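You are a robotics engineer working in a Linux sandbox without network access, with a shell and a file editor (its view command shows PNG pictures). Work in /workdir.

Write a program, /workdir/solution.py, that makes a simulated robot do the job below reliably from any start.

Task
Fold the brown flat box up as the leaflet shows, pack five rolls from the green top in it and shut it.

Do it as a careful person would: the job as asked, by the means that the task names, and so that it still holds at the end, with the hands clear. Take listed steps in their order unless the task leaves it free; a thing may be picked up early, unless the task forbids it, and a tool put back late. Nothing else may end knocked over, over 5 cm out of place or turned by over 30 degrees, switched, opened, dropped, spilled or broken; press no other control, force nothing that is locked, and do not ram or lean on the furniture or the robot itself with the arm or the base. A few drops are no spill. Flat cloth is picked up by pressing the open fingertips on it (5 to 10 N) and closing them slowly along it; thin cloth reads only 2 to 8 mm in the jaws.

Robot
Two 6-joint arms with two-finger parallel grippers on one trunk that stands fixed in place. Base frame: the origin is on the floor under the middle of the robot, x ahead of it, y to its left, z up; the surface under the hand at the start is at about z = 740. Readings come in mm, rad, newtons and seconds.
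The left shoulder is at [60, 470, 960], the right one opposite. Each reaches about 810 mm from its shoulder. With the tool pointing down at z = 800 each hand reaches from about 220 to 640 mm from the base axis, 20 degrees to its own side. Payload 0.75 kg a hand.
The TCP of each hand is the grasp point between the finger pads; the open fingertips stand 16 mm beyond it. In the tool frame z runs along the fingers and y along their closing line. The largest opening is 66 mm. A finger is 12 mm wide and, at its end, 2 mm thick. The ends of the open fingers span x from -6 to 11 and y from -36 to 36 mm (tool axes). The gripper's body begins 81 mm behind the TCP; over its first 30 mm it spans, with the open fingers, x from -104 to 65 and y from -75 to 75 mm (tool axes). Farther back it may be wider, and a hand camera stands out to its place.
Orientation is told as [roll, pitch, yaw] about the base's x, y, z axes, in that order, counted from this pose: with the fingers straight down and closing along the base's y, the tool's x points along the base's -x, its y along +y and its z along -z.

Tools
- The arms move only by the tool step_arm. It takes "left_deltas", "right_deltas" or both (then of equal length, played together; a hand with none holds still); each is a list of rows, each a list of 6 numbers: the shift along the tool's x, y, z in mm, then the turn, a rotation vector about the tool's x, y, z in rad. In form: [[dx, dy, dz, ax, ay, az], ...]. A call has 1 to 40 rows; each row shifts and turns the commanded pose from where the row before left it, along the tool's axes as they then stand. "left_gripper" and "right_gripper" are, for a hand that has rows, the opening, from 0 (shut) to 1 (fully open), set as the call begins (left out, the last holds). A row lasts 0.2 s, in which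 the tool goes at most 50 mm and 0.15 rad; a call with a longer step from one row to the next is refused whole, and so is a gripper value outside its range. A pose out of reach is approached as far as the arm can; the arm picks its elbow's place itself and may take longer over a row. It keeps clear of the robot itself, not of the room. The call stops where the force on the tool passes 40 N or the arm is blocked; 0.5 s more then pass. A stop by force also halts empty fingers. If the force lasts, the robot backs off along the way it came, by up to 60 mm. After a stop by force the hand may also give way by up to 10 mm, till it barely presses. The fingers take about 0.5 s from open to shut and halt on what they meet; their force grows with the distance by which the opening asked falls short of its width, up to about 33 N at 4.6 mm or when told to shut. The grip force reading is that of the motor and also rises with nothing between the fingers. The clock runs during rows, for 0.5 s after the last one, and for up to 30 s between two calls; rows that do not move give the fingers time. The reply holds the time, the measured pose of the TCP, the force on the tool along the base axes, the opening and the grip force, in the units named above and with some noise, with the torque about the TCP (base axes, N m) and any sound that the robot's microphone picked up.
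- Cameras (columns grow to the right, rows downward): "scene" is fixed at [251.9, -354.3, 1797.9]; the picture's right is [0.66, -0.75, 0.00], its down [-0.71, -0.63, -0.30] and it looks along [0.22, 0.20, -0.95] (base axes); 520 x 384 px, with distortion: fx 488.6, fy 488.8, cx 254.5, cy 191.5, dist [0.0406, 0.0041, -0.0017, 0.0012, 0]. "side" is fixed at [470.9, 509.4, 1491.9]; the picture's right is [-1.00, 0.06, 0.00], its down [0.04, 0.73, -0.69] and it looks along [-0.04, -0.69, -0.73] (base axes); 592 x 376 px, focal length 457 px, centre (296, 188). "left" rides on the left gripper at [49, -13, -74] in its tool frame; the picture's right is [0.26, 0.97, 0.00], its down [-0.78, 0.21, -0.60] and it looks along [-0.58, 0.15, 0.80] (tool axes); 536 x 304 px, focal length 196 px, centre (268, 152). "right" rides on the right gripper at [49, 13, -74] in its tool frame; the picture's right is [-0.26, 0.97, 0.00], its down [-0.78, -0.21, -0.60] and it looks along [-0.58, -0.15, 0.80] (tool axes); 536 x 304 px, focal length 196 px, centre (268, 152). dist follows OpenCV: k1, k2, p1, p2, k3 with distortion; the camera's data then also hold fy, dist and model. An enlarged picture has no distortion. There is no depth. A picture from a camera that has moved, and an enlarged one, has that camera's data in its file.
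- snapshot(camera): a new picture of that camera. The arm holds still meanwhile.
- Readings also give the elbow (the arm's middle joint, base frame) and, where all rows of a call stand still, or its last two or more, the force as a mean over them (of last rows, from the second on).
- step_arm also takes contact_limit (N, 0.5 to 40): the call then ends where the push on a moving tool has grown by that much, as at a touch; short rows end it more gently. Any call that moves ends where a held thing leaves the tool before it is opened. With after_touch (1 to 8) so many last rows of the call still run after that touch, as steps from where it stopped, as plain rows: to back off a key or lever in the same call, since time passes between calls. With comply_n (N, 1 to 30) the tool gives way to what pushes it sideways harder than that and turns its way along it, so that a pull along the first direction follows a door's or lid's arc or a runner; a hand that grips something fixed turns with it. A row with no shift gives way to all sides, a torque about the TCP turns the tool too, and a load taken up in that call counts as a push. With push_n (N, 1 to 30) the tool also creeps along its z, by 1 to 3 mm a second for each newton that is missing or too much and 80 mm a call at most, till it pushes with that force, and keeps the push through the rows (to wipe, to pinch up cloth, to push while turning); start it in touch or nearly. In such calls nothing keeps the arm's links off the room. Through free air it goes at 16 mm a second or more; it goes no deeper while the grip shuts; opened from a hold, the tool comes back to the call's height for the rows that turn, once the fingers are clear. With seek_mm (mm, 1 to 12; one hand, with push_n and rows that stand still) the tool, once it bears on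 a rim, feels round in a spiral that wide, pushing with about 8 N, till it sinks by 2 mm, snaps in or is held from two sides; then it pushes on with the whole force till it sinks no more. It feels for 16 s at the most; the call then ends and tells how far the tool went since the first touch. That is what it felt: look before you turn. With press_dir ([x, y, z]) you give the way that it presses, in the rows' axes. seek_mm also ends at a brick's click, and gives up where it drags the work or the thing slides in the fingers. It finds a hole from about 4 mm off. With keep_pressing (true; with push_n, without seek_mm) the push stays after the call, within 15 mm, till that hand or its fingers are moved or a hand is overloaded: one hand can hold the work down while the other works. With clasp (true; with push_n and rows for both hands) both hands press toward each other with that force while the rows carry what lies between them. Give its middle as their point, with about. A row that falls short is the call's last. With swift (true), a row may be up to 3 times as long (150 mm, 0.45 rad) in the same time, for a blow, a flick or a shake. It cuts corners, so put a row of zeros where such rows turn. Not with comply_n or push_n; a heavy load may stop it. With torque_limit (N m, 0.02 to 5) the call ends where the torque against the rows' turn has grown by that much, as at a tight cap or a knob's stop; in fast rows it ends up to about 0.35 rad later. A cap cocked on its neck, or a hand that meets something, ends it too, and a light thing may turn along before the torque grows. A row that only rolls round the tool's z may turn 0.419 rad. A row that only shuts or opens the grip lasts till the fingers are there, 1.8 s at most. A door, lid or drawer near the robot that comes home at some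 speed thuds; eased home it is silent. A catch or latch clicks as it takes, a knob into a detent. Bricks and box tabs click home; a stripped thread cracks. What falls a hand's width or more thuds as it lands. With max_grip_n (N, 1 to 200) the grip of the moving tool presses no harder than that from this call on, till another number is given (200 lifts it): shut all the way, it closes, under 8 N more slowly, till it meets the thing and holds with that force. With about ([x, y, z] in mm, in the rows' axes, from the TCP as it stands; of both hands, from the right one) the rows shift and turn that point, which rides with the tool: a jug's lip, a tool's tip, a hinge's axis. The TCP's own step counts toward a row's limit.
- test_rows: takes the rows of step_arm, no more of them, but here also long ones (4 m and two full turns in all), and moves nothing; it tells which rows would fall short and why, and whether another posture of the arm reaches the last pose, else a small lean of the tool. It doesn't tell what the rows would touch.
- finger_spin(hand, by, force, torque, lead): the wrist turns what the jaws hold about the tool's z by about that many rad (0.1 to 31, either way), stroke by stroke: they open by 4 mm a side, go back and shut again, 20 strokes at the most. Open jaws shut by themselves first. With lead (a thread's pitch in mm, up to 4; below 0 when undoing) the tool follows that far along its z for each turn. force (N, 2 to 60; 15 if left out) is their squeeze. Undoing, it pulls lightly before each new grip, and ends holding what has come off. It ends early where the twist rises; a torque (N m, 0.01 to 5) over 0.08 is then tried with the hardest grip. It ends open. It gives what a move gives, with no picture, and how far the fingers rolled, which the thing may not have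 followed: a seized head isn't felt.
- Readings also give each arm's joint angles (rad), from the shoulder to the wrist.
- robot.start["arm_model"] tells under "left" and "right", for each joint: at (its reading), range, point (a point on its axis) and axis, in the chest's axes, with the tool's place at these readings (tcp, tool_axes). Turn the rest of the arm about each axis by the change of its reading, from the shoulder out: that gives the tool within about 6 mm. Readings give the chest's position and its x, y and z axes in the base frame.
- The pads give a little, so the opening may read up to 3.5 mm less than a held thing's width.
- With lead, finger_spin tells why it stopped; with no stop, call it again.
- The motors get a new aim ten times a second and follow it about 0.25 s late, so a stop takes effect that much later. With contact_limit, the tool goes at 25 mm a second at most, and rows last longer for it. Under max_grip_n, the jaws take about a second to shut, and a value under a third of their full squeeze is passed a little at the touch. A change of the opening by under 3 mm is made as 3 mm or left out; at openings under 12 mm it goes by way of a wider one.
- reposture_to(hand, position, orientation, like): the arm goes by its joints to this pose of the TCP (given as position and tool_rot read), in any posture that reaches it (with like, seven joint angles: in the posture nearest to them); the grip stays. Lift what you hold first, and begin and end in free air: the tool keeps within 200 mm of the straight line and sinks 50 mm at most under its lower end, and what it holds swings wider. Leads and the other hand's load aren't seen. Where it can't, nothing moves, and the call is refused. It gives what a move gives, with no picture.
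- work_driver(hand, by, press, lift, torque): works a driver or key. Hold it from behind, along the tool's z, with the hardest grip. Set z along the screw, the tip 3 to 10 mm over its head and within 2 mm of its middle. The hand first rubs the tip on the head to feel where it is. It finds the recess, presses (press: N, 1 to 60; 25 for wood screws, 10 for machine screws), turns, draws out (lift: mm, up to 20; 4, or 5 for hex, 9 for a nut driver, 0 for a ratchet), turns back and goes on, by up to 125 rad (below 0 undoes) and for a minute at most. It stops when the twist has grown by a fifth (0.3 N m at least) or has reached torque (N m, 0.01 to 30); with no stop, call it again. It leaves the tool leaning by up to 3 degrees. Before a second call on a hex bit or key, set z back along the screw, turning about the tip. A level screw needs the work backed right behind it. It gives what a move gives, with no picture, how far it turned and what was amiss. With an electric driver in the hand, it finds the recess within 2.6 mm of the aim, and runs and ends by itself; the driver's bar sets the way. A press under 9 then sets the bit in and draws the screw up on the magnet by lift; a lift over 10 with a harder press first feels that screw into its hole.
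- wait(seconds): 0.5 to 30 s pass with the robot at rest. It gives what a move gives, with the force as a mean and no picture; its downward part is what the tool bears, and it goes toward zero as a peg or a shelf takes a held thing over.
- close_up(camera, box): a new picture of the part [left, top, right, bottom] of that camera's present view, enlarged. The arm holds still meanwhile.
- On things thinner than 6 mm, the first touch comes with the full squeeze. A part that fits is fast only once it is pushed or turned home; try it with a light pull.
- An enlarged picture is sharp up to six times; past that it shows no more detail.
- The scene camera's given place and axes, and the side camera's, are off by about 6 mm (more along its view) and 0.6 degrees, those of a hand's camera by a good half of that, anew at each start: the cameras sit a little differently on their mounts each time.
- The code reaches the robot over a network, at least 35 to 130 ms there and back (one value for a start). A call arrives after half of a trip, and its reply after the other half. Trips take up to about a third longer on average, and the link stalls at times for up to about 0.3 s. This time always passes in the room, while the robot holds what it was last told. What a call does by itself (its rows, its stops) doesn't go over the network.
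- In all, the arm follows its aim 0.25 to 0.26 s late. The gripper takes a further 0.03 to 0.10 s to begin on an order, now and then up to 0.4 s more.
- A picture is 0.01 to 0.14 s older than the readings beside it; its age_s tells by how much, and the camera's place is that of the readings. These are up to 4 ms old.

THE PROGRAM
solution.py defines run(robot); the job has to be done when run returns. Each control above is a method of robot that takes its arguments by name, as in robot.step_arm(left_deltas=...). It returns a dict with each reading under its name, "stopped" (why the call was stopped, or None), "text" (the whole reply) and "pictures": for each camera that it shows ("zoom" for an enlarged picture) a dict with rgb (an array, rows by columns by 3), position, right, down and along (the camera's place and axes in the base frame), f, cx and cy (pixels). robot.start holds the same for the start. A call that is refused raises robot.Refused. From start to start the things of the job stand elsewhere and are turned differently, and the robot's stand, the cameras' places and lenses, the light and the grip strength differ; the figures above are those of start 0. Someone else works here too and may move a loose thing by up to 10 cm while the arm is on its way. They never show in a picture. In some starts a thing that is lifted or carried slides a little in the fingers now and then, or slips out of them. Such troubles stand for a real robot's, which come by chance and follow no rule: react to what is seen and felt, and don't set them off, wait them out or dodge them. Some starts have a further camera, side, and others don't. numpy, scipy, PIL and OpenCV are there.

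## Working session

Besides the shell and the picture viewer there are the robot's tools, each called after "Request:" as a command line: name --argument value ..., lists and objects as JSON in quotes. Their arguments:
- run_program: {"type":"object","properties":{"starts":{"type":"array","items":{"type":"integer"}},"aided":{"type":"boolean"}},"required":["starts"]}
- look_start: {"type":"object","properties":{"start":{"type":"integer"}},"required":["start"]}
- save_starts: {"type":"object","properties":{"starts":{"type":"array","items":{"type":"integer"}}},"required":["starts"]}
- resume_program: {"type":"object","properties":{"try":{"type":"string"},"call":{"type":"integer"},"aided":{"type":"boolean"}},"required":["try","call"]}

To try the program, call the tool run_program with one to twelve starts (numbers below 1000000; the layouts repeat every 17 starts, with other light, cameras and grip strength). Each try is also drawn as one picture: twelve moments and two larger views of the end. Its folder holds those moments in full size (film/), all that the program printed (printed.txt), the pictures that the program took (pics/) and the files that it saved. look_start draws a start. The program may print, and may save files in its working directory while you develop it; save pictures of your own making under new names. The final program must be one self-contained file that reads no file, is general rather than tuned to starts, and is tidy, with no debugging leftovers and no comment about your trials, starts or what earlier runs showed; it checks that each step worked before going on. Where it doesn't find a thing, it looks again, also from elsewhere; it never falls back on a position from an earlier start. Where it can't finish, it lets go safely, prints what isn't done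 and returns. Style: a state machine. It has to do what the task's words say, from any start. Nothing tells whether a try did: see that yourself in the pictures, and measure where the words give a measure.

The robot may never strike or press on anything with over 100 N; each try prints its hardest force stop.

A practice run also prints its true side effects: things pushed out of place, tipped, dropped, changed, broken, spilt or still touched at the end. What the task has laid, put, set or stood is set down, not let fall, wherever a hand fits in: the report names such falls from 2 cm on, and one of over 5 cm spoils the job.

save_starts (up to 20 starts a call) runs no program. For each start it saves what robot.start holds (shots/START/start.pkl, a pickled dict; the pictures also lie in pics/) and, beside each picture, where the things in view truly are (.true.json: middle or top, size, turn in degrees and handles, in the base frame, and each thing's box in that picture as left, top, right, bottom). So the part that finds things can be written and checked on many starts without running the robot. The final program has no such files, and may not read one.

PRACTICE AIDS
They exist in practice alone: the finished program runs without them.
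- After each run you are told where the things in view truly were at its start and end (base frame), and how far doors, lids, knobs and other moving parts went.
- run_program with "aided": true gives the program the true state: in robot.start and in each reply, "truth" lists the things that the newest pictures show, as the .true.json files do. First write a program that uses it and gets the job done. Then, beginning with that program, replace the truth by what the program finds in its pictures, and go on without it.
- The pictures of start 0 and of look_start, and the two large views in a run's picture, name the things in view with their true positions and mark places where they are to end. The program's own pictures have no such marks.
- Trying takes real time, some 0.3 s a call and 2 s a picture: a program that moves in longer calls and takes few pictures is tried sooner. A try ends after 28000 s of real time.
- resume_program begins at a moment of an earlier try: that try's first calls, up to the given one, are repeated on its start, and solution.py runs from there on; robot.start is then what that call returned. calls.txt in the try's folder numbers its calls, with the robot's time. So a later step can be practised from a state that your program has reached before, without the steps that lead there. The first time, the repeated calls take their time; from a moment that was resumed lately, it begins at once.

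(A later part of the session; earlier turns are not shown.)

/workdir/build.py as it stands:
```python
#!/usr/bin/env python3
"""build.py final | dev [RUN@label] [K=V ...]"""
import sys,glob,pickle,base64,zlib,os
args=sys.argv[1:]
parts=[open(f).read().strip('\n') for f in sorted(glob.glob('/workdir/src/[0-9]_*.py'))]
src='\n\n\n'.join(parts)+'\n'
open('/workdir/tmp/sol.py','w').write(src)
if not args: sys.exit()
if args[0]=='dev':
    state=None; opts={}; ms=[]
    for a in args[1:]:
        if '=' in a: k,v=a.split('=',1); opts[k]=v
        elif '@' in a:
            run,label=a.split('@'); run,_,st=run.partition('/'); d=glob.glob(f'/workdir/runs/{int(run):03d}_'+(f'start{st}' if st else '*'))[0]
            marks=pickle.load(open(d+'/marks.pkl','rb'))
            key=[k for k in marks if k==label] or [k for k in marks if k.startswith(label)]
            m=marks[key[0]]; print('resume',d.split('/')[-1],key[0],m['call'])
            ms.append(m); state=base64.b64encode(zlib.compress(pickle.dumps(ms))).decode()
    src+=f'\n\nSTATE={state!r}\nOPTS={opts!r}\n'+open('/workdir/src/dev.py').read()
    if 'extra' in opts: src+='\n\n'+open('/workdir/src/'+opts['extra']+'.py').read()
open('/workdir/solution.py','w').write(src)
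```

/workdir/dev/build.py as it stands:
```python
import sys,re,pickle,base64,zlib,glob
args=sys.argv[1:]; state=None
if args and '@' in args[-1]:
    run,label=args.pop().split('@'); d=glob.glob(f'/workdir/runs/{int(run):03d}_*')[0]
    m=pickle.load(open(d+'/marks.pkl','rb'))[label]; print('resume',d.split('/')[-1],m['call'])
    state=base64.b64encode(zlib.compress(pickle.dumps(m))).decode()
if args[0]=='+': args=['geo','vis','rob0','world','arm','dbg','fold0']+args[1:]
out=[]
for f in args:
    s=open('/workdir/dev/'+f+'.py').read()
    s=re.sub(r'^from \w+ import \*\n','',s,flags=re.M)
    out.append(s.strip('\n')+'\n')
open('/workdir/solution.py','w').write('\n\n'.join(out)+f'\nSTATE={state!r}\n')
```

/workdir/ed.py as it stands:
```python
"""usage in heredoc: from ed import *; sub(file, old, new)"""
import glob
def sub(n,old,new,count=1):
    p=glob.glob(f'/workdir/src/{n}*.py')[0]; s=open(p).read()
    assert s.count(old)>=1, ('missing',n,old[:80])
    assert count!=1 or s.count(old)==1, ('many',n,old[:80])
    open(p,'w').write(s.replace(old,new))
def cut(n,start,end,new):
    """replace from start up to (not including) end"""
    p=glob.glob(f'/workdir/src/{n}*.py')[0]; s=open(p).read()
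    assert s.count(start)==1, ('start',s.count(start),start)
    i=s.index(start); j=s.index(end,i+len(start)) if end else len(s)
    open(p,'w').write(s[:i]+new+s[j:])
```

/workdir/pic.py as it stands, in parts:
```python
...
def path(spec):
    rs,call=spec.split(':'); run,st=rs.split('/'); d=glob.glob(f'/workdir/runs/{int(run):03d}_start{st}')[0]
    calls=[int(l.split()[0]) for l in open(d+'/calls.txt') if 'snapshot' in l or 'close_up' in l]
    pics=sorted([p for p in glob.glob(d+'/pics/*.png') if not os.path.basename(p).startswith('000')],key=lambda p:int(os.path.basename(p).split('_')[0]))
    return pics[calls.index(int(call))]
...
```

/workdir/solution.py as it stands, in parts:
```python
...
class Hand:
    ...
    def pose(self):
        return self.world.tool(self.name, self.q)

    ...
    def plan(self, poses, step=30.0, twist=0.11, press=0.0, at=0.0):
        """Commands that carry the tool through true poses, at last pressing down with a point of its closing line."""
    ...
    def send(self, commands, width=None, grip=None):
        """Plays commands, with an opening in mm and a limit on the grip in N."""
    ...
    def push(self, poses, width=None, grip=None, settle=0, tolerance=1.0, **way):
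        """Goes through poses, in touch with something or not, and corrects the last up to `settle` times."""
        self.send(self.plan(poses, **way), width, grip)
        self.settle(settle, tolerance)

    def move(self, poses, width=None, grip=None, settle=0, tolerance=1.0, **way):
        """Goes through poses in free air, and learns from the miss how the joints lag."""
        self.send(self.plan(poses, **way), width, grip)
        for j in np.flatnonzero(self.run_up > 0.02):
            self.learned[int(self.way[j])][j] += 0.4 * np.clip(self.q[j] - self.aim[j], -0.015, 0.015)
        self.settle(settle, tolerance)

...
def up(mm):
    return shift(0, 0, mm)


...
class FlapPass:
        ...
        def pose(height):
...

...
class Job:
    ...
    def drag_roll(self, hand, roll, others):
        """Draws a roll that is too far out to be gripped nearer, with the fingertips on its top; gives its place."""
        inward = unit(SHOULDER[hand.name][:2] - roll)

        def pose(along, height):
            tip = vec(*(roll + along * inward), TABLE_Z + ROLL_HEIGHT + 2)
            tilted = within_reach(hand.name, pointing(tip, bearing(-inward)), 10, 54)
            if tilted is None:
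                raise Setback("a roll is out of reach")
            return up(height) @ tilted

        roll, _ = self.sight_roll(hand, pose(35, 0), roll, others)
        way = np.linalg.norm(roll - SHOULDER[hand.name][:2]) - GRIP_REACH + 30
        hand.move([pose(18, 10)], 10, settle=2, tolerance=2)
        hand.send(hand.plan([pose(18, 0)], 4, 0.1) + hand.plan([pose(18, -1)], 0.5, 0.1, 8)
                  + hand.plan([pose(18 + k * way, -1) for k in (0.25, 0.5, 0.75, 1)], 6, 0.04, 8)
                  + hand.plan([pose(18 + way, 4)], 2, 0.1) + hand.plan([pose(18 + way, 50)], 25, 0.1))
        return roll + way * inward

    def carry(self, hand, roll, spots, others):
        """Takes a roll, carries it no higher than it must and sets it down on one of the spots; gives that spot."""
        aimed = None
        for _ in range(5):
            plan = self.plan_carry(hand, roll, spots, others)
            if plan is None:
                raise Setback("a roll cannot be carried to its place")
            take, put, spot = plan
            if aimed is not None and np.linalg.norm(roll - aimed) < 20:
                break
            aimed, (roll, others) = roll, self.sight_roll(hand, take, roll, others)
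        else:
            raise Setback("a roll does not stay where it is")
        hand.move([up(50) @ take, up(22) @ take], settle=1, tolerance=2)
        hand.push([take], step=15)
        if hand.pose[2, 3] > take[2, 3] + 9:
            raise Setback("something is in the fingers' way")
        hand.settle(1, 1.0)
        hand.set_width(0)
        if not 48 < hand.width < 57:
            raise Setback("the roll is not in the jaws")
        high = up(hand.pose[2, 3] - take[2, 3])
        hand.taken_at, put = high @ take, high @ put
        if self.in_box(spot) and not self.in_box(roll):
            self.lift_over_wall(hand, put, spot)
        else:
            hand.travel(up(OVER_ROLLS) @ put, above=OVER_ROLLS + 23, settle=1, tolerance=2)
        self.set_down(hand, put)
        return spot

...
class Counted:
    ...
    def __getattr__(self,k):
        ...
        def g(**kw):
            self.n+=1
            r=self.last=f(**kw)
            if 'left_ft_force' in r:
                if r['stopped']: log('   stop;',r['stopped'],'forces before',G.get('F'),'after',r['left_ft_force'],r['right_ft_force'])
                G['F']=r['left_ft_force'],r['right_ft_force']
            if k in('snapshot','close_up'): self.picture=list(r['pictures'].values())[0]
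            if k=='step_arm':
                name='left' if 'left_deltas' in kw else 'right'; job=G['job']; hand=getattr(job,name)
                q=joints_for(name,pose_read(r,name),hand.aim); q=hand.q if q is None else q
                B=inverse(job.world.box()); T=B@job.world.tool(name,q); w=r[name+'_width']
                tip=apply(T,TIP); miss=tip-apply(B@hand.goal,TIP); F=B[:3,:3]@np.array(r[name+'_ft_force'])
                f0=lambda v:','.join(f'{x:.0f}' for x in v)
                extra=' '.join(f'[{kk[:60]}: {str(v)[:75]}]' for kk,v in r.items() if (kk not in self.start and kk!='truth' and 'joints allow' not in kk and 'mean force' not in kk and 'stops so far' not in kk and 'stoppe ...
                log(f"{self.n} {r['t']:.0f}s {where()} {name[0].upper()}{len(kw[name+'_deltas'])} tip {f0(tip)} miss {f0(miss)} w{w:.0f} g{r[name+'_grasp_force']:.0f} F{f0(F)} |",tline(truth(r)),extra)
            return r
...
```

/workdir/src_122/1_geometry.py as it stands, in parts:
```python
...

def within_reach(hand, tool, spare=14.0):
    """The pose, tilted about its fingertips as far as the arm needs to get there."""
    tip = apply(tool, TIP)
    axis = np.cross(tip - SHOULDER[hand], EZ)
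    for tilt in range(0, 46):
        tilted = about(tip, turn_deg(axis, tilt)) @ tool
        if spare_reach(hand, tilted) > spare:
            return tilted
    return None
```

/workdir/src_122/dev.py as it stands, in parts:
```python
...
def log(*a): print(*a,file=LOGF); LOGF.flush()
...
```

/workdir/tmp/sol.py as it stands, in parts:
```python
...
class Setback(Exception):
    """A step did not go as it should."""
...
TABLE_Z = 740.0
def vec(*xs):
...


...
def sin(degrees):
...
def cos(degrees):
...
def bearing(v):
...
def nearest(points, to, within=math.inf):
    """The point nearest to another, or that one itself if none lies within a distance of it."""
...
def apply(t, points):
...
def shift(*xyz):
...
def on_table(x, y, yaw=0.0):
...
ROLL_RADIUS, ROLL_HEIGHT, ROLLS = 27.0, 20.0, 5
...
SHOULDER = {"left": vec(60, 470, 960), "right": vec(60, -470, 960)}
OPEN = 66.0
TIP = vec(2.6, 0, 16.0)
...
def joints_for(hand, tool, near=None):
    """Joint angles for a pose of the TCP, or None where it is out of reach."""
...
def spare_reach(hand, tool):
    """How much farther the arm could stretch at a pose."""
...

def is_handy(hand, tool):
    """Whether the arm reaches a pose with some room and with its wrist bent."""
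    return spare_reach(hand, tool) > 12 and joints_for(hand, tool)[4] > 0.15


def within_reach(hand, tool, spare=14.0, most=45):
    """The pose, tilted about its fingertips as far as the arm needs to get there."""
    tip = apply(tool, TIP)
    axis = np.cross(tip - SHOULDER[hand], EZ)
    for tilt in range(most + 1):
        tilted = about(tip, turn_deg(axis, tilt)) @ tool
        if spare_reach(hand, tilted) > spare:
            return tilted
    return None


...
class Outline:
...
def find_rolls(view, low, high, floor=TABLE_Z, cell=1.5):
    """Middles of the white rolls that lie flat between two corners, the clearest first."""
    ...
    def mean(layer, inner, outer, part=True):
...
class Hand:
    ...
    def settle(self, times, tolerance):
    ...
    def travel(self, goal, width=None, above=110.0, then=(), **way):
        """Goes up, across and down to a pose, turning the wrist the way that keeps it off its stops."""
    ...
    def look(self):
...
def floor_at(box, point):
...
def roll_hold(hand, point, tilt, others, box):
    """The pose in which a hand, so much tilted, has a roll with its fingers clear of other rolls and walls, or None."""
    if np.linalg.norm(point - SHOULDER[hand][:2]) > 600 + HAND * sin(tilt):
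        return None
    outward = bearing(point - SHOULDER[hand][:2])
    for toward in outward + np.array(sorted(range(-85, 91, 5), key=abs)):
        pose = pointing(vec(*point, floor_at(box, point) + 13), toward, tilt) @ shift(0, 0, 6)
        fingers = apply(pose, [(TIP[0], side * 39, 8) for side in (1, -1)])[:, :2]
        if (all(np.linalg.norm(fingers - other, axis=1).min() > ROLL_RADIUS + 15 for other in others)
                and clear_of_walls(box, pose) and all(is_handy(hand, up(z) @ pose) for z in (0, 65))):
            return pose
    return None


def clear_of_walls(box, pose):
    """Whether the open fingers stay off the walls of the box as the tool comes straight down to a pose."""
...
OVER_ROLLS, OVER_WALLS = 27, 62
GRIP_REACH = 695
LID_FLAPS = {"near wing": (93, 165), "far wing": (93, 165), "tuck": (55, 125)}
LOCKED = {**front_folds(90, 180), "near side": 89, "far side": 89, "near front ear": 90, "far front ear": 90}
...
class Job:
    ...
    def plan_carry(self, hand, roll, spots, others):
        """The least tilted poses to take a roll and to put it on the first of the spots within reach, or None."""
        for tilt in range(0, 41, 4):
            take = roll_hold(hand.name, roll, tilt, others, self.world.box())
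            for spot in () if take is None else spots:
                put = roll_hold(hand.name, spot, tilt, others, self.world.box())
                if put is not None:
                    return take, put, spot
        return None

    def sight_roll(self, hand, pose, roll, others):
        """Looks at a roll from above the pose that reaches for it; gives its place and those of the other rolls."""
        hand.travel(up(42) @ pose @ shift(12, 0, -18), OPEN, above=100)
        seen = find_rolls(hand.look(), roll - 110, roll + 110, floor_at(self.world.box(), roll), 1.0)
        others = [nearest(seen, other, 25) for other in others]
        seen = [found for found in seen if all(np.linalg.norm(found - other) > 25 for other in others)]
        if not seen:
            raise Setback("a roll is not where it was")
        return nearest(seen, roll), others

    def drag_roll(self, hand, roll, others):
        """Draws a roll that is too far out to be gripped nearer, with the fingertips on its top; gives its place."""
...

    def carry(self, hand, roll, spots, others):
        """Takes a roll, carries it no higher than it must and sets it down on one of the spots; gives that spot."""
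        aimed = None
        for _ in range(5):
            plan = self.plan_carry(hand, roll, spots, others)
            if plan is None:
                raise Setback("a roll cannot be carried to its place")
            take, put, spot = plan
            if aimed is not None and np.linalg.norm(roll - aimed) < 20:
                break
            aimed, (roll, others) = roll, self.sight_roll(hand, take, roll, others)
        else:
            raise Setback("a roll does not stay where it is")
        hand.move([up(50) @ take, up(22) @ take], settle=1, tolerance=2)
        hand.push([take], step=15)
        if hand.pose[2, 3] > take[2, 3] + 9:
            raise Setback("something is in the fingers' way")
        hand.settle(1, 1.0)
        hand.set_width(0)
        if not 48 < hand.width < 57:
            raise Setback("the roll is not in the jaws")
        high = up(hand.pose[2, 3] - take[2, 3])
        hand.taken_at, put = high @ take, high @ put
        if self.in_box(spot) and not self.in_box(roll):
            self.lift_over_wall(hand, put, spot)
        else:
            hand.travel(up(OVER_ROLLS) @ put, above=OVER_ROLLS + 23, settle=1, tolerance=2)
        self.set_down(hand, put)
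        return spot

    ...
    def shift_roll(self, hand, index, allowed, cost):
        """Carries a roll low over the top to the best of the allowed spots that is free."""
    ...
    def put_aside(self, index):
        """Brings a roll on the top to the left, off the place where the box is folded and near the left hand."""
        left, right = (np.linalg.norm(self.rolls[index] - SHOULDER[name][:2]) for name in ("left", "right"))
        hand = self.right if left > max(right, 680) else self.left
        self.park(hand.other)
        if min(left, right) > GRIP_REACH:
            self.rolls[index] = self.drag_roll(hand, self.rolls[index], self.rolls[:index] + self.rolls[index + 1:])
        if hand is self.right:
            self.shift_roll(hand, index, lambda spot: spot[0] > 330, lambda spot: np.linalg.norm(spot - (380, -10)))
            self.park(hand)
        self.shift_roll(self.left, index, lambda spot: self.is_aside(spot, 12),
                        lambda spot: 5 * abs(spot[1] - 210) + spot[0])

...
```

```bash
cd /workdir; python3 - <<'E'
from ed import *
cut(6,'        hand.move([pose(18, 10)], 10','        return roll + way','''        hand.move([pose(18, 10)], 10, settle=2, tolerance=2)
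        hand.send(hand.plan([pose(18, 0)], 4, 0.1) + hand.plan([pose(18, -2)], 0.5, 0.1, 14))
        hand.push([pose(18 + k * way, -2) for k in (0.25, 0.5, 0.75, 1)], step=6, twist=0.04, press=14)
        hand.send(hand.plan([pose(18 + way, 4)], 2, 0.1) + hand.plan([pose(18 + way, 50)], 25, 0.1))
''')
sub(6,'hand.move([up(50) @ take, up(22) @ take], settle=1, tolerance=2)','hand.move([up(50) @ take, up(22) @ take], settle=2, tolerance=2.5)')
E
./build.py dev 123/226@clear.81 truth=0 setbacks=2 stop=near_side; sed -i "s/tline(truth(r)),extra)/tline(truth(r)),extra,np.round(truth(r).get('rolls',[]))[:,:3].tolist() if 'drag_roll' in where() and truth(r).get('rolls') else '')/" solution.py
```

```text
resume 123_start226 clear.81 81
```

Request:
resume_program --try "123_start226" --call 81 --aided true

```text
start 226: the program ran to its end; ended at 197 s after 40 calls; force stops 0; side effects: none; picture: runs/125_start226/film.png
truly, at the start (base frame, mm): brown flat box middle [481.0, -305.0, 741.0], turned -163.0 degrees; roll middle [437.0, -16.0, 750.0], turned 14.0 degrees; brown flat box inside top [481.0, -306.0, 743.0], turned -163.0 degrees; roll middle [361.0, -34.0, 750.0], turned -86.0 degrees; roll middle [390.0, 119.0, 750.0], turned -11.0 degrees; roll middle [506.0, 76.0, 750.0], turned 55.0 degrees; roll middle [592.0, -81.0, 750.0], turned 110.0 degrees; brown flat box right side middle [353.0, -344.0, 741.0], turned to 0.0 degrees (shut 90.0, open 0.0); brown flat box right back ear middle [385.0, -446.0, 741.0], turned to 0.0 degrees (shut 90.0, open 0.0); brown flat box right front ear middle [322.0, -241.0, 741.0], turned to -0.0 degrees (shut 90.0, open 0.0); brown flat box back wall middle [512.0, -408.0, 741.0], turned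 to -0.0 degrees (shut 90.0, open 0.0); brown flat box front wall middle [449.0, -201.0, 741.0], turned to -0.0 degrees (shut 90.0, open 0.0); brown flat box wall top middle [440.0, -172.0, 741.0], turned to -0.0 degrees (shut 90.0, open 0.0); brown flat box inner wall middle [431.0, -144.0, 741.0], turned to -0.0 degrees (shut 90.0, open 0.0); brown flat box right lid wing middle [426.0, -546.0, 741.0], turned to 0.0 degrees (shut 90.0, open 0.0); brown flat box lid middle [543.0, -506.0, 741.0], turned to 0.0 degrees (shut 90.0, open 0.0)
truly, at the end (base frame, mm): brown flat box middle [481.0, -305.0, 741.0], turned -163.0 degrees; roll middle [284.0, 210.0, 750.0], turned -13.0 degrees; brown flat box inside top [481.0, -306.0, 743.0], turned -163.0 degrees; roll middle [351.0, 210.0, 750.0], turned 54.0 degrees; roll middle [417.0, 212.0, 750.0], turned 34.0 degrees; roll middle [484.0, 211.0, 750.0], turned -59.0 degrees; roll middle [619.0, -31.0, 767.0], turned 127.0 degrees; brown flat box right lid wing middle [426.0, -546.0, 741.0], turned to 0.0 degrees (shut 90.0, open 0.0); brown flat box right back ear middle [385.0, -446.0, 741.0], turned to 0.0 degrees (shut 90.0, open 0.0); hinge pin middle [503.0, 522.0, 759.0], turned -90.0 degrees; hinge pin middle [465.0, 522.0, 759.0], turned -90.0 degrees; brown flat box lid middle [543.0, -506.0, 741.0], turned to 0.0 degrees (shut 90.0, open 0.0); hinge pin middle [427.0, 522.0, 759.0], turned -90.0 degrees; brown flat box right side middle [353.0, -344.0, 741.0], turned to 0.0 degrees (shut 90.0, open 0.0); brown flat box lid flap middle [571.0, -601.0, 741.0], turned to 0.0 degrees (shut 90.0, open 0.0); hinge pin middle [389.0, 522.0, 759.0], turned -90.0 degrees
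truly, parts that move: brown flat box right side turns from 90 (shut) to 0 (open) degrees: 0 at the start, 0 to 0 on the way, 0 at the end; brown flat box right back ear turns from 90 (shut) to 0 (open) degrees: 0 at the start, 0 to 0 on the way, 0 at the end; brown flat box right front ear turns from 90 (shut) to 0 (open) degrees: -0 at the start, -0 to -0 on the way, -0 at the end; brown flat box back wall turns from 90 (shut) to 0 (open) degrees: -0 at the start, -0 to -0 on the way, -0 at the end; brown flat box front wall turns from 90 (shut) to 0 (open) degrees: -0 at the start, -0 to -0 on the way, -0 at the end; brown flat box wall top turns from 90 (shut) to 0 (open) degrees: -0 at the start, -0 to -0 on the way, -0 at the end; brown flat box inner wall turns from 90 (shut) to 0 (open) degrees: -0 at the start, -0 to -0 on the way, -0 at the end; brown flat box right lid wing turns from 90 (shut) to 0 (open) degrees: 0 at the start, 0 to 0 on the way, 0 at the end
```

```bash
cd /workdir; sed -E 's/box 481 -305 17//; s/\[[0-9.]+, 21[0-9].0, 750.0\],?//g' runs/125_start226/log.txt | cut -c1-130 | sed -n 3,30p; grep -c SETBACK runs/125_start226/log.txt
```

```text
83 131s list_rolls:1339 L14 tip 180,508,218 miss 0,1,-2 w66 g0 F-12,12,-3 |    
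85 134s park:1278 L14 tip 45,757,244 miss 0,-0,0 w66 g0 F8,-5,1 |    
86 139s sight_roll:1716 R20 tip 176,200,67 miss -3,-1,-7 w66 g0 F-14,-6,3 |    
88 141s drag_roll:1737 R2 tip 221,218,37 miss 4,4,5 w10 g0 F1,1,2 |    [    [635.0, -25.0, 750.0]]
89 141s drag_roll:1737 R1 tip 218,216,34 miss 2,2,2 w10 g0 F18,7,-8 |    [    [635.0, -25.0, 750.0]]
90 142s drag_roll:1737 R1 tip 218,214,34 miss 1,-1,2 w10 g0 F14,6,-7 |    [    [635.0, -25.0, 750.0]]
91 144s drag_roll:1738 R7 tip 218,212,24 miss 1,-2,4 w10 g0 F11,4,17 |    [    [635.0, -25.0, 751.0]]
92 147s drag_roll:1739 R12 tip 151,187,2 miss -9,-6,-18 w10 g0 F-15,-5,7 |    [    [638.0, -16.0, 750.0]]
93 149s drag_roll:1740 R5 tip 162,191,74 miss 2,-2,2 w10 g0 F1,1,-5 |    [    [638.0, -16.0, 750.0]]
94 151s sight_roll:1716 R9 tip 164,193,64 miss 3,-1,3 w66 g0 F2,0,4 |    
!!! SETBACK clear a roll cannot be carried to its place carry:1749 <- shift_roll:1804 <- put_aside:1818 <- clear:1843
96 153s let_go:2043 R2 tip 164,193,63 miss -0,0,-1 w66 g0 F2,0,4 |    
97 154s let_go:2044 R5 tip 134,181,131 miss -1,-1,0 w66 g0 F18,6,-4 |    
98 159s park:1278 R22 tip -259,-224,243 miss -1,3,-1 w66 g0 F-4,6,-5 |    
99 SEE scene locate:1308 ok clash 0.01 0.1s box 477 -307 17.1 err [-3.6 -2.2  0.1] 
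=== MARK clear.99 real 15
101 163s list_rolls:1339 L14 tip 179,509,220 miss -1,2,0 w66 g0 F-11,11,-4 |    
103 167s park:1278 L14 tip 44,756,244 miss -0,-2,-0 w66 g0 F7,-5,1 |    
104 172s sight_roll:1716 R20 tip 182,208,70 miss -2,-1,-4 w66 g0 F-17,-7,2 |    
106 173s drag_roll:1737 R2 tip 226,224,38 miss 4,3,6 w9 g0 F-9,-5,4 |    [    [638.0, -16.0, 750.0]]
107 174s drag_roll:1737 R1 tip 225,225,37 miss 3,4,5 w9 g0 F23,9,-6 |    [    [638.0, -16.0, 750.0]]
108 175s drag_roll:1737 R1 tip 220,222,30 miss -1,0,-2 w9 g0 F25,10,-7 |    [    [638.0, -16.0, 750.0]]
109 177s drag_roll:1738 R7 tip 222,221,24 miss 1,0,4 w10 g1 F1,1,19 |    [    [638.0, -16.0, 751.0]]
110 181s drag_roll:1739 R13 tip 147,191,4 miss -11,-6,-16 w9 g0 F-13,-5,3 |    [    [619.0, -31.0, 767.0]]
111 182s drag_roll:1740 R5 tip 159,196,73 miss 1,-1,1 w9 g0 F6,1,-6 |    [    [619.0, -31.0, 767.0]]
112 185s sight_roll:1716 R9 tip 161,200,65 miss 1,2,4 w66 g0 F3,1,4 |    
!!! SETBACK clear a roll is not where it was sight_roll:1721 <- carry:1753 <- shift_roll:1804 <- put_aside:1818 <- clear:1843
114 186s let_go:2043 R2 tip 161,200,64 miss -0,-0,-1 w66 g0 F1,1,4 |    
3
```

```bash
cd /workdir; python3 - <<'E'
from ed import *
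cut(6,'    def sight_roll(','    def carry(','')
sub(6,'''            aimed, (roll, others) = roll, self.sight_roll(hand, take, roll, others)
''','''            hand.travel(up(42) @ take @ shift(12, 0, -18), OPEN, above=100)
            seen = find_rolls(hand.look(), roll - 110, roll + 110, floor_at(self.world.box(), roll), 1.0)
            others = [nearest(seen, other, 25) for other in others]
            seen = [found for found in seen if all(np.linalg.norm(found - other) > 25 for other in others)]
            if not seen:
                raise Setback("a roll is not where it was")
            aimed, roll = roll, nearest(seen, roll)
''')
sub(6,'for tilt in range(0, 41, 4):','for tilt in range(0, 53, 4):')
sub(6,'''        if min(left, right) > GRIP_REACH:
            self.rolls[index] = self.drag_roll(hand, self.rolls[index], self.rolls[:index] + self.rolls[index + 1:])
''','''        if min(left, right) > 700:
            self.shift_roll(hand, index, lambda spot: np.linalg.norm(spot - SHOULDER[hand.name][:2]) < 665,
                            lambda spot: np.linalg.norm(spot - self.rolls[index]))
''')
sub(6,'GRIP_REACH = 695\n','')
sub(1,'''def within_reach(hand, tool, spare=14.0, most=45):''','''def within_reach(hand, tool, spare=14.0):''')
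sub(1,'for tilt in range(most + 1):','for tilt in range(46):')
sub(1,'''def is_handy(hand, tool):
    """Whether the arm reaches a pose with some room and with its wrist bent."""
    return spare_reach(hand, tool) > 12 and joints_for(hand, tool)[4] > 0.15''','''def is_handy(hand, tool, spare):
    """Whether the arm reaches a pose with so much to spare and with its wrist bent."""
    return spare_reach(hand, tool) > spare and joints_for(hand, tool)[4] > 0.15''')
sub(5,'''        fingers = apply(pose, [(TIP[0], side * 39, 8) for side in (1, -1)])[:, :2]
        if (all(np.linalg.norm(fingers - other, axis=1).min() > ROLL_RADIUS + 15 for other in others)
                and clear_of_walls(box, pose) and all(is_handy(hand, up(z) @ pose) for z in (0, 65))):
''','''        parts = apply(pose, [(TIP[0], side * 39, 8) for side in (1, -1)] + [(65, y, -81) for y in (-45, 0, 45)])
        low = parts[parts[:, 2] < TABLE_Z + ROLL_HEIGHT + 12, :2]
        if (all(np.linalg.norm(low - other, axis=1).min() > ROLL_RADIUS + 15 for other in others)
                and clear_of_walls(box, pose) and all(is_handy(hand, up(z) @ pose, spare) for z in (0, 65))):
''')
sub(5,'''    outward = bearing(point - SHOULDER[hand][:2])
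    for toward''','''    outward, spare = bearing(point - SHOULDER[hand][:2]), 12 if tilt < 42 else 5
    for toward''')
E
grep -n "is_handy" src/*.py; ./build.py; python3 - <<'E'
import sys; sys.path.insert(0,'/workdir/tmp')
from sol import *
box=on_table(481,-305,0.3)
for d in (665,690,700,710,720,727,733,738,742):
    p=SHOULDER['right'][:2]+d*vec(cos(38),sin(38)); out=[]
    for t in range(20,53,4):
        pose=roll_hold('right',p,t,[],box)
        if pose is not None: q=joints_for('right',pose); out.append(f'{t}:{q[3]:.1f},{q[4]:.2f}')
    print(d,*out)
E
./build.py dev 123/226@clear.81 truth=0 setbacks=2 stop=near_side
```

```text
src/1_geometry.py:261:def is_handy(hand, tool, spare):
src/5_moves.py:212:                and clear_of_walls(box, pose) and all(is_handy(hand, up(z) @ pose, spare) for z in (0, 65))):
665 24:0.0,0.84 28:-0.0,0.69 32:0.0,0.55 36:-0.0,0.42 40:0.0,0.29 44:0.0,0.17 48:-1.2,0.18 52:-1.8,0.19
690 36:0.0,0.53 40:0.0,0.39 44:0.0,0.26 48:-0.5,0.16 52:-1.4,0.18
700 40:0.0,0.44 44:0.0,0.30 48:0.0,0.18 52:-1.2,0.19
710 44:0.0,0.35 48:-0.0,0.22 52:-1.0,0.21
720 44:0.0,0.41 48:0.0,0.27 52:-0.6,0.17
727 48:0.0,0.30 52:0.0,0.17
733 52:-0.0,0.20
738
742
resume 123_start226 clear.81 81
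```

Request:
resume_program --try "123_start226" --call 81 --aided true

```text
start 226: the program ran to its end; ended at 197 s after 49 calls; force stops 0; side effects: none; picture: runs/126_start226/film.png
truly, at the start (base frame, mm): brown flat box middle [481.0, -305.0, 741.0], turned -163.0 degrees; roll middle [437.0, -16.0, 750.0], turned 14.0 degrees; brown flat box inside top [481.0, -306.0, 743.0], turned -163.0 degrees; roll middle [361.0, -34.0, 750.0], turned -86.0 degrees; roll middle [390.0, 119.0, 750.0], turned -11.0 degrees; roll middle [506.0, 76.0, 750.0], turned 55.0 degrees; roll middle [592.0, -81.0, 750.0], turned 110.0 degrees; brown flat box right side middle [353.0, -344.0, 741.0], turned to 0.0 degrees (shut 90.0, open 0.0); brown flat box right back ear middle [385.0, -446.0, 741.0], turned to 0.0 degrees (shut 90.0, open 0.0); brown flat box right front ear middle [322.0, -241.0, 741.0], turned to -0.0 degrees (shut 90.0, open 0.0); brown flat box back wall middle [512.0, -408.0, 741.0], turned to -0.0 degrees (shut 90.0, open 0.0); brown flat box front wall middle [449.0, -201.0, 741.0], turned to -0.0 degrees (shut 90.0, open 0.0); brown flat box wall top middle [440.0, -172.0, 741.0], turned to -0.0 degrees (shut 90.0, open 0.0); brown flat box inner wall middle [431.0, -144.0, 741.0], turned to -0.0 degrees (shut 90.0, open 0.0); brown flat box right lid wing middle [426.0, -546.0, 741.0], turned to 0.0 degrees (shut 90.0, open 0.0); brown flat box lid middle [543.0, -506.0, 741.0], turned to 0.0 degrees (shut 90.0, open 0.0)
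truly, at the end (base frame, mm): brown flat box middle [481.0, -305.0, 741.0], turned -163.0 degrees; roll middle [284.0, 210.0, 750.0], turned -13.0 degrees; brown flat box inside top [481.0, -306.0, 743.0], turned -163.0 degrees; roll middle [351.0, 210.0, 750.0], turned 54.0 degrees; roll middle [417.0, 212.0, 750.0], turned 34.0 degrees; roll middle [484.0, 211.0, 750.0], turned -59.0 degrees; roll middle [544.0, 214.0, 750.0], turned 150.0 degrees; brown flat box right lid wing middle [426.0, -546.0, 741.0], turned to 0.0 degrees (shut 90.0, open 0.0); brown flat box right back ear middle [385.0, -446.0, 741.0], turned to 0.0 degrees (shut 90.0, open 0.0); hinge pin middle [503.0, 522.0, 759.0], turned -90.0 degrees; hinge pin middle [465.0, 522.0, 759.0], turned -90.0 degrees; brown flat box lid middle [543.0, -506.0, 741.0], turned to 0.0 degrees (shut 90.0, open 0.0); hinge pin middle [427.0, 522.0, 759.0], turned -90.0 degrees; brown flat box right side middle [353.0, -344.0, 741.0], turned to 0.0 degrees (shut 90.0, open 0.0); brown flat box lid flap middle [571.0, -601.0, 741.0], turned to 0.0 degrees (shut 90.0, open 0.0); hinge pin middle [389.0, 522.0, 759.0], turned -90.0 degrees
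truly, parts that move: brown flat box right side turns from 90 (shut) to 0 (open) degrees: 0 at the start, 0 to 0 on the way, 0 at the end; brown flat box right back ear turns from 90 (shut) to 0 (open) degrees: 0 at the start, 0 to 0 on the way, 0 at the end; brown flat box right front ear turns from 90 (shut) to 0 (open) degrees: -0 at the start, -0 to -0 on the way, -0 at the end; brown flat box back wall turns from 90 (shut) to 0 (open) degrees: -0 at the start, -0 to -0 on the way, -0 at the end; brown flat box front wall turns from 90 (shut) to 0 (open) degrees: -0 at the start, -0 to -0 on the way, -0 at the end; brown flat box wall top turns from 90 (shut) to 0 (open) degrees: -0 at the start, -0 to -0 on the way, -0 at the end; brown flat box inner wall turns from 90 (shut) to 0 (open) degrees: -0 at the start, -0 to -0 on the way, -0 at the end; brown flat box right lid wing turns from 90 (shut) to 0 (open) degrees: 0 at the start, 0 to 0 on the way, 0 at the end
```

```bash
cd /workdir; sed -E 's/box 481 -305 17//; s/\[[0-9.]+, 21[0-9].0, 750.0\],?//g' runs/126_start226/log.txt | cut -c1-130 | sed -n 3,48p; grep -c SETBACK runs/126_start226/log.txt
```

```text
83 131s list_rolls:1339 L14 tip 180,508,218 miss 0,1,-2 w66 g0 F-12,12,-3 |   
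85 134s park:1278 L14 tip 44,757,244 miss -0,-0,0 w66 g0 F8,-5,1 |   
86 139s carry:1724 R20 tip 210,213,47 miss -3,-2,-8 w66 g0 F-14,-4,4 |   
88 140s carry:1733 R2 tip 241,226,34 miss 2,3,3 w66 g0 F-19,-6,4 |   
89 141s carry:1733 R1 tip 241,224,35 miss 1,1,4 w66 g0 F19,8,-8 |   
90 142s carry:1733 R1 tip 238,223,31 miss -1,-0,-0 w66 g0 F-2,1,3 |   
91 143s carry:1734 R2 tip 242,223,11 miss 3,0,2 w66 g0 F-18,-7,7 |   
92 144s carry:1737 R1 tip 243,224,12 miss 4,1,3 w66 g0 F22,9,-8 |   
93 146s carry:1738 R2 tip 243,224,13 miss 3,1,4 w52 g22 F18,8,-2 |   
94 148s carry:1746 R8 tip 182,195,40 miss 0,1,0 w52 g22 F12,8,-10 |   
95 149s set_down:1767 R2 tip 183,194,16 miss 1,-0,2 w52 g22 F-7,-4,8 |   
96 150s set_down:1767 R1 tip 182,195,13 miss -0,1,-1 w52 g22 F-1,1,3 |   
97 151s set_down:1771 R1 tip 180,196,11 miss -2,1,-3 w60 g0 F-1,-0,2 |   
98 152s set_down:1772 R4 tip 181,192,83 miss -1,-2,0 w60 g0 F11,5,-8 |   
99 154s carry:1724 R8 tip 162,190,62 miss -0,1,1 w66 g0 F2,2,3 |   
101 156s carry:1733 R2 tip 172,193,28 miss -2,-0,-1 w66 g0 F-9,-3,3 |   
102 157s carry:1734 R2 tip 175,195,8 miss 1,1,1 w66 g0 F-16,-6,4 |   
103 157s carry:1737 R1 tip 176,196,8 miss 2,2,1 w66 g0 F13,6,-6 |   
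104 159s carry:1738 R2 tip 176,196,8 miss 2,2,1 w53 g22 F18,7,-1 |   
105 161s carry:1746 R8 tip -2,312,34 miss 2,-2,-2 w53 g22 F11,9,-7 |   
106 162s carry:1746 R1 tip -3,313,35 miss 1,-1,-1 w53 g22 F11,7,-7 |   
107 163s set_down:1767 R2 tip -4,313,9 miss -0,-1,-0 w53 g22 F-4,-4,4 |   
108 164s set_down:1767 R1 tip -4,314,9 miss -0,-0,0 w53 g22 F-11,-7,4 |   
109 165s set_down:1771 R1 tip -5,315,9 miss -1,1,-0 w60 g0 F-5,-2,5 |   
110 166s set_down:1772 R3 tip -4,314,78 miss -0,-0,-0 w60 g0 F-0,0,-7 |   
111 171s park:1278 R23 tip -260,-225,243 miss -2,2,-1 w66 g0 F-5,6,-3 |   
112 174s carry:1724 L14 tip -9,326,67 miss 0,1,-0 w66 g0 F-3,12,2 |   
114 176s carry:1733 L2 tip -8,309,30 miss 2,-2,1 w66 g0 F1,-4,3 |   
115 176s carry:1733 L1 tip -10,312,26 miss -0,2,-3 w66 g0 F-6,20,2 |   
116 177s carry:1733 L1 tip -11,311,29 miss -2,0,0 w66 g0 F6,-17,-6 |   
117 178s carry:1734 L2 tip -12,311,6 miss -2,0,-1 w66 g0 F-4,14,4 |   
118 179s carry:1737 L1 tip -12,307,9 miss -2,-3,2 w66 g0 F7,-20,-6 |   
119 180s carry:1738 L2 tip -13,307,12 miss -3,-3,5 w52 g22 F0,-3,-1 |   
120 184s carry:1746 L14 tip 211,469,37 miss -6,-6,-2 w52 g22 F-14,14,2 |   
121 184s carry:1746 L1 tip 215,472,37 miss -2,-3,-2 w52 g22 F2,-3,-6 |   
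122 186s set_down:1767 L2 tip 215,472,13 miss -2,-2,-0 w52 g22 F-10,8,2 |   
123 186s set_down:1767 L1 tip 216,473,12 miss -0,-2,-1 w52 g22 F12,-13,-5 |   
124 188s set_down:1771 L1 tip 217,473,13 miss 1,-2,0 w60 g0 F13,-15,-5 |   
125 189s set_down:1772 L3 tip 217,474,83 miss 0,0,1 w60 g0 F0,-1,-6 |   
126 193s park:1278 L16 tip 46,757,245 miss 2,-1,1 w66 g0 F9,-4,1 |   
128 196s list_rolls:1339 L14 tip 179,507,222 miss -0,1,2 w66 g0 F-11,12,-4 |   
=== MARK near_side.129 real 31
SHOT end   [[284.0, 210.0, 750.0, 0.0], [351.0, 210.0, 750.0, 0.0], [417.0, 212.0, 750.0, 0.0], [484.0, 211.0, 750.0, 0.0], [544.0
END real 32 offsets [ 0.1 -0.1  0.1  0.9 -0.  -0. ] [ 0.  -0.   0.2 -1.1  0.6 -2.5]
0
```

```bash
cd /workdir; cat > tmp/cm2.py <<'E'
import sys,glob,re,numpy as np
R=[]
for pat in sys.argv[1:]:
    for f in sorted(glob.glob(f'/workdir/runs/{pat}/log.txt')):
        rows=[]
        for l in open(f):
            m=re.match(r'(\d+) \d+s carry:\d+ ([LR])(\d+) tip (\S+) miss (\S+) w(\d+)',l)
            if m: rows.append((int(m[1]),[float(x) for x in m[4].split(',')],[float(x) for x in m[5].split(',')],int(m[6])))
        for a,b,c,d in zip(rows,rows[1:],rows[2:],rows[3:]):
            if d[0]==a[0]+3 and 24<a[1][2]<40 and b[1][2]<16 and c[3]==66 and 48<d[3]<57: R.append(b[2]+c[2]+d[2])
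R=np.array(R); print(len(R))
for name,s in (('landed',0),('settled',3),('closed',6)): print(name,'lateral',np.percentile(np.hypot(R[:,s],R[:,s+1]),[50,90,99]).round(1),'z',np.percentile(R[:,s+2],[1,10,50,90,99]))
for lo,hi in ((0,1.6),(1.6,2.5),(2.5,9)):
    k=(np.linalg.norm(R[:,:3],axis=1)>=lo)&(np.linalg.norm(R[:,:3],axis=1)<hi); print(lo,hi,k.sum(),np.linalg.norm(R[k,:3],axis=1).mean(),np.linalg.norm(R[k,3:6],axis=1).mean(),np.linalg.norm(R[k,6:],axis=1).mean())
E
python3 tmp/cm2.py '115*' '117*' '123*'
```

```text
226
landed lateral [1.4 3.2 5. ] z [-5.   -2.5   0.    2.    4.75]
settled lateral [1.4 2.8 4.9] z [-5. -3. -1.  1.  5.]
closed lateral [1.4 3.2 5.6] z [-4.75 -2.   -1.    2.5   6.  ]
0 1.6 70 1.2317913820630881 2.0073756151481637 2.203444535788422
1.6 2.5 83 2.0854106806954755 2.0759350983715392 2.3003249988136054
2.5 9 73 4.0664825120923505 3.0150176473924213 3.2687175335154133
```

```bash
cd /workdir; python3 - <<'E'
from ed import *
sub(6,'hand.settle(1, 1.0)','hand.settle(1, 2.5)')
E
./build.py dev truth=0 setbacks=6
```

```text
(no output)
```

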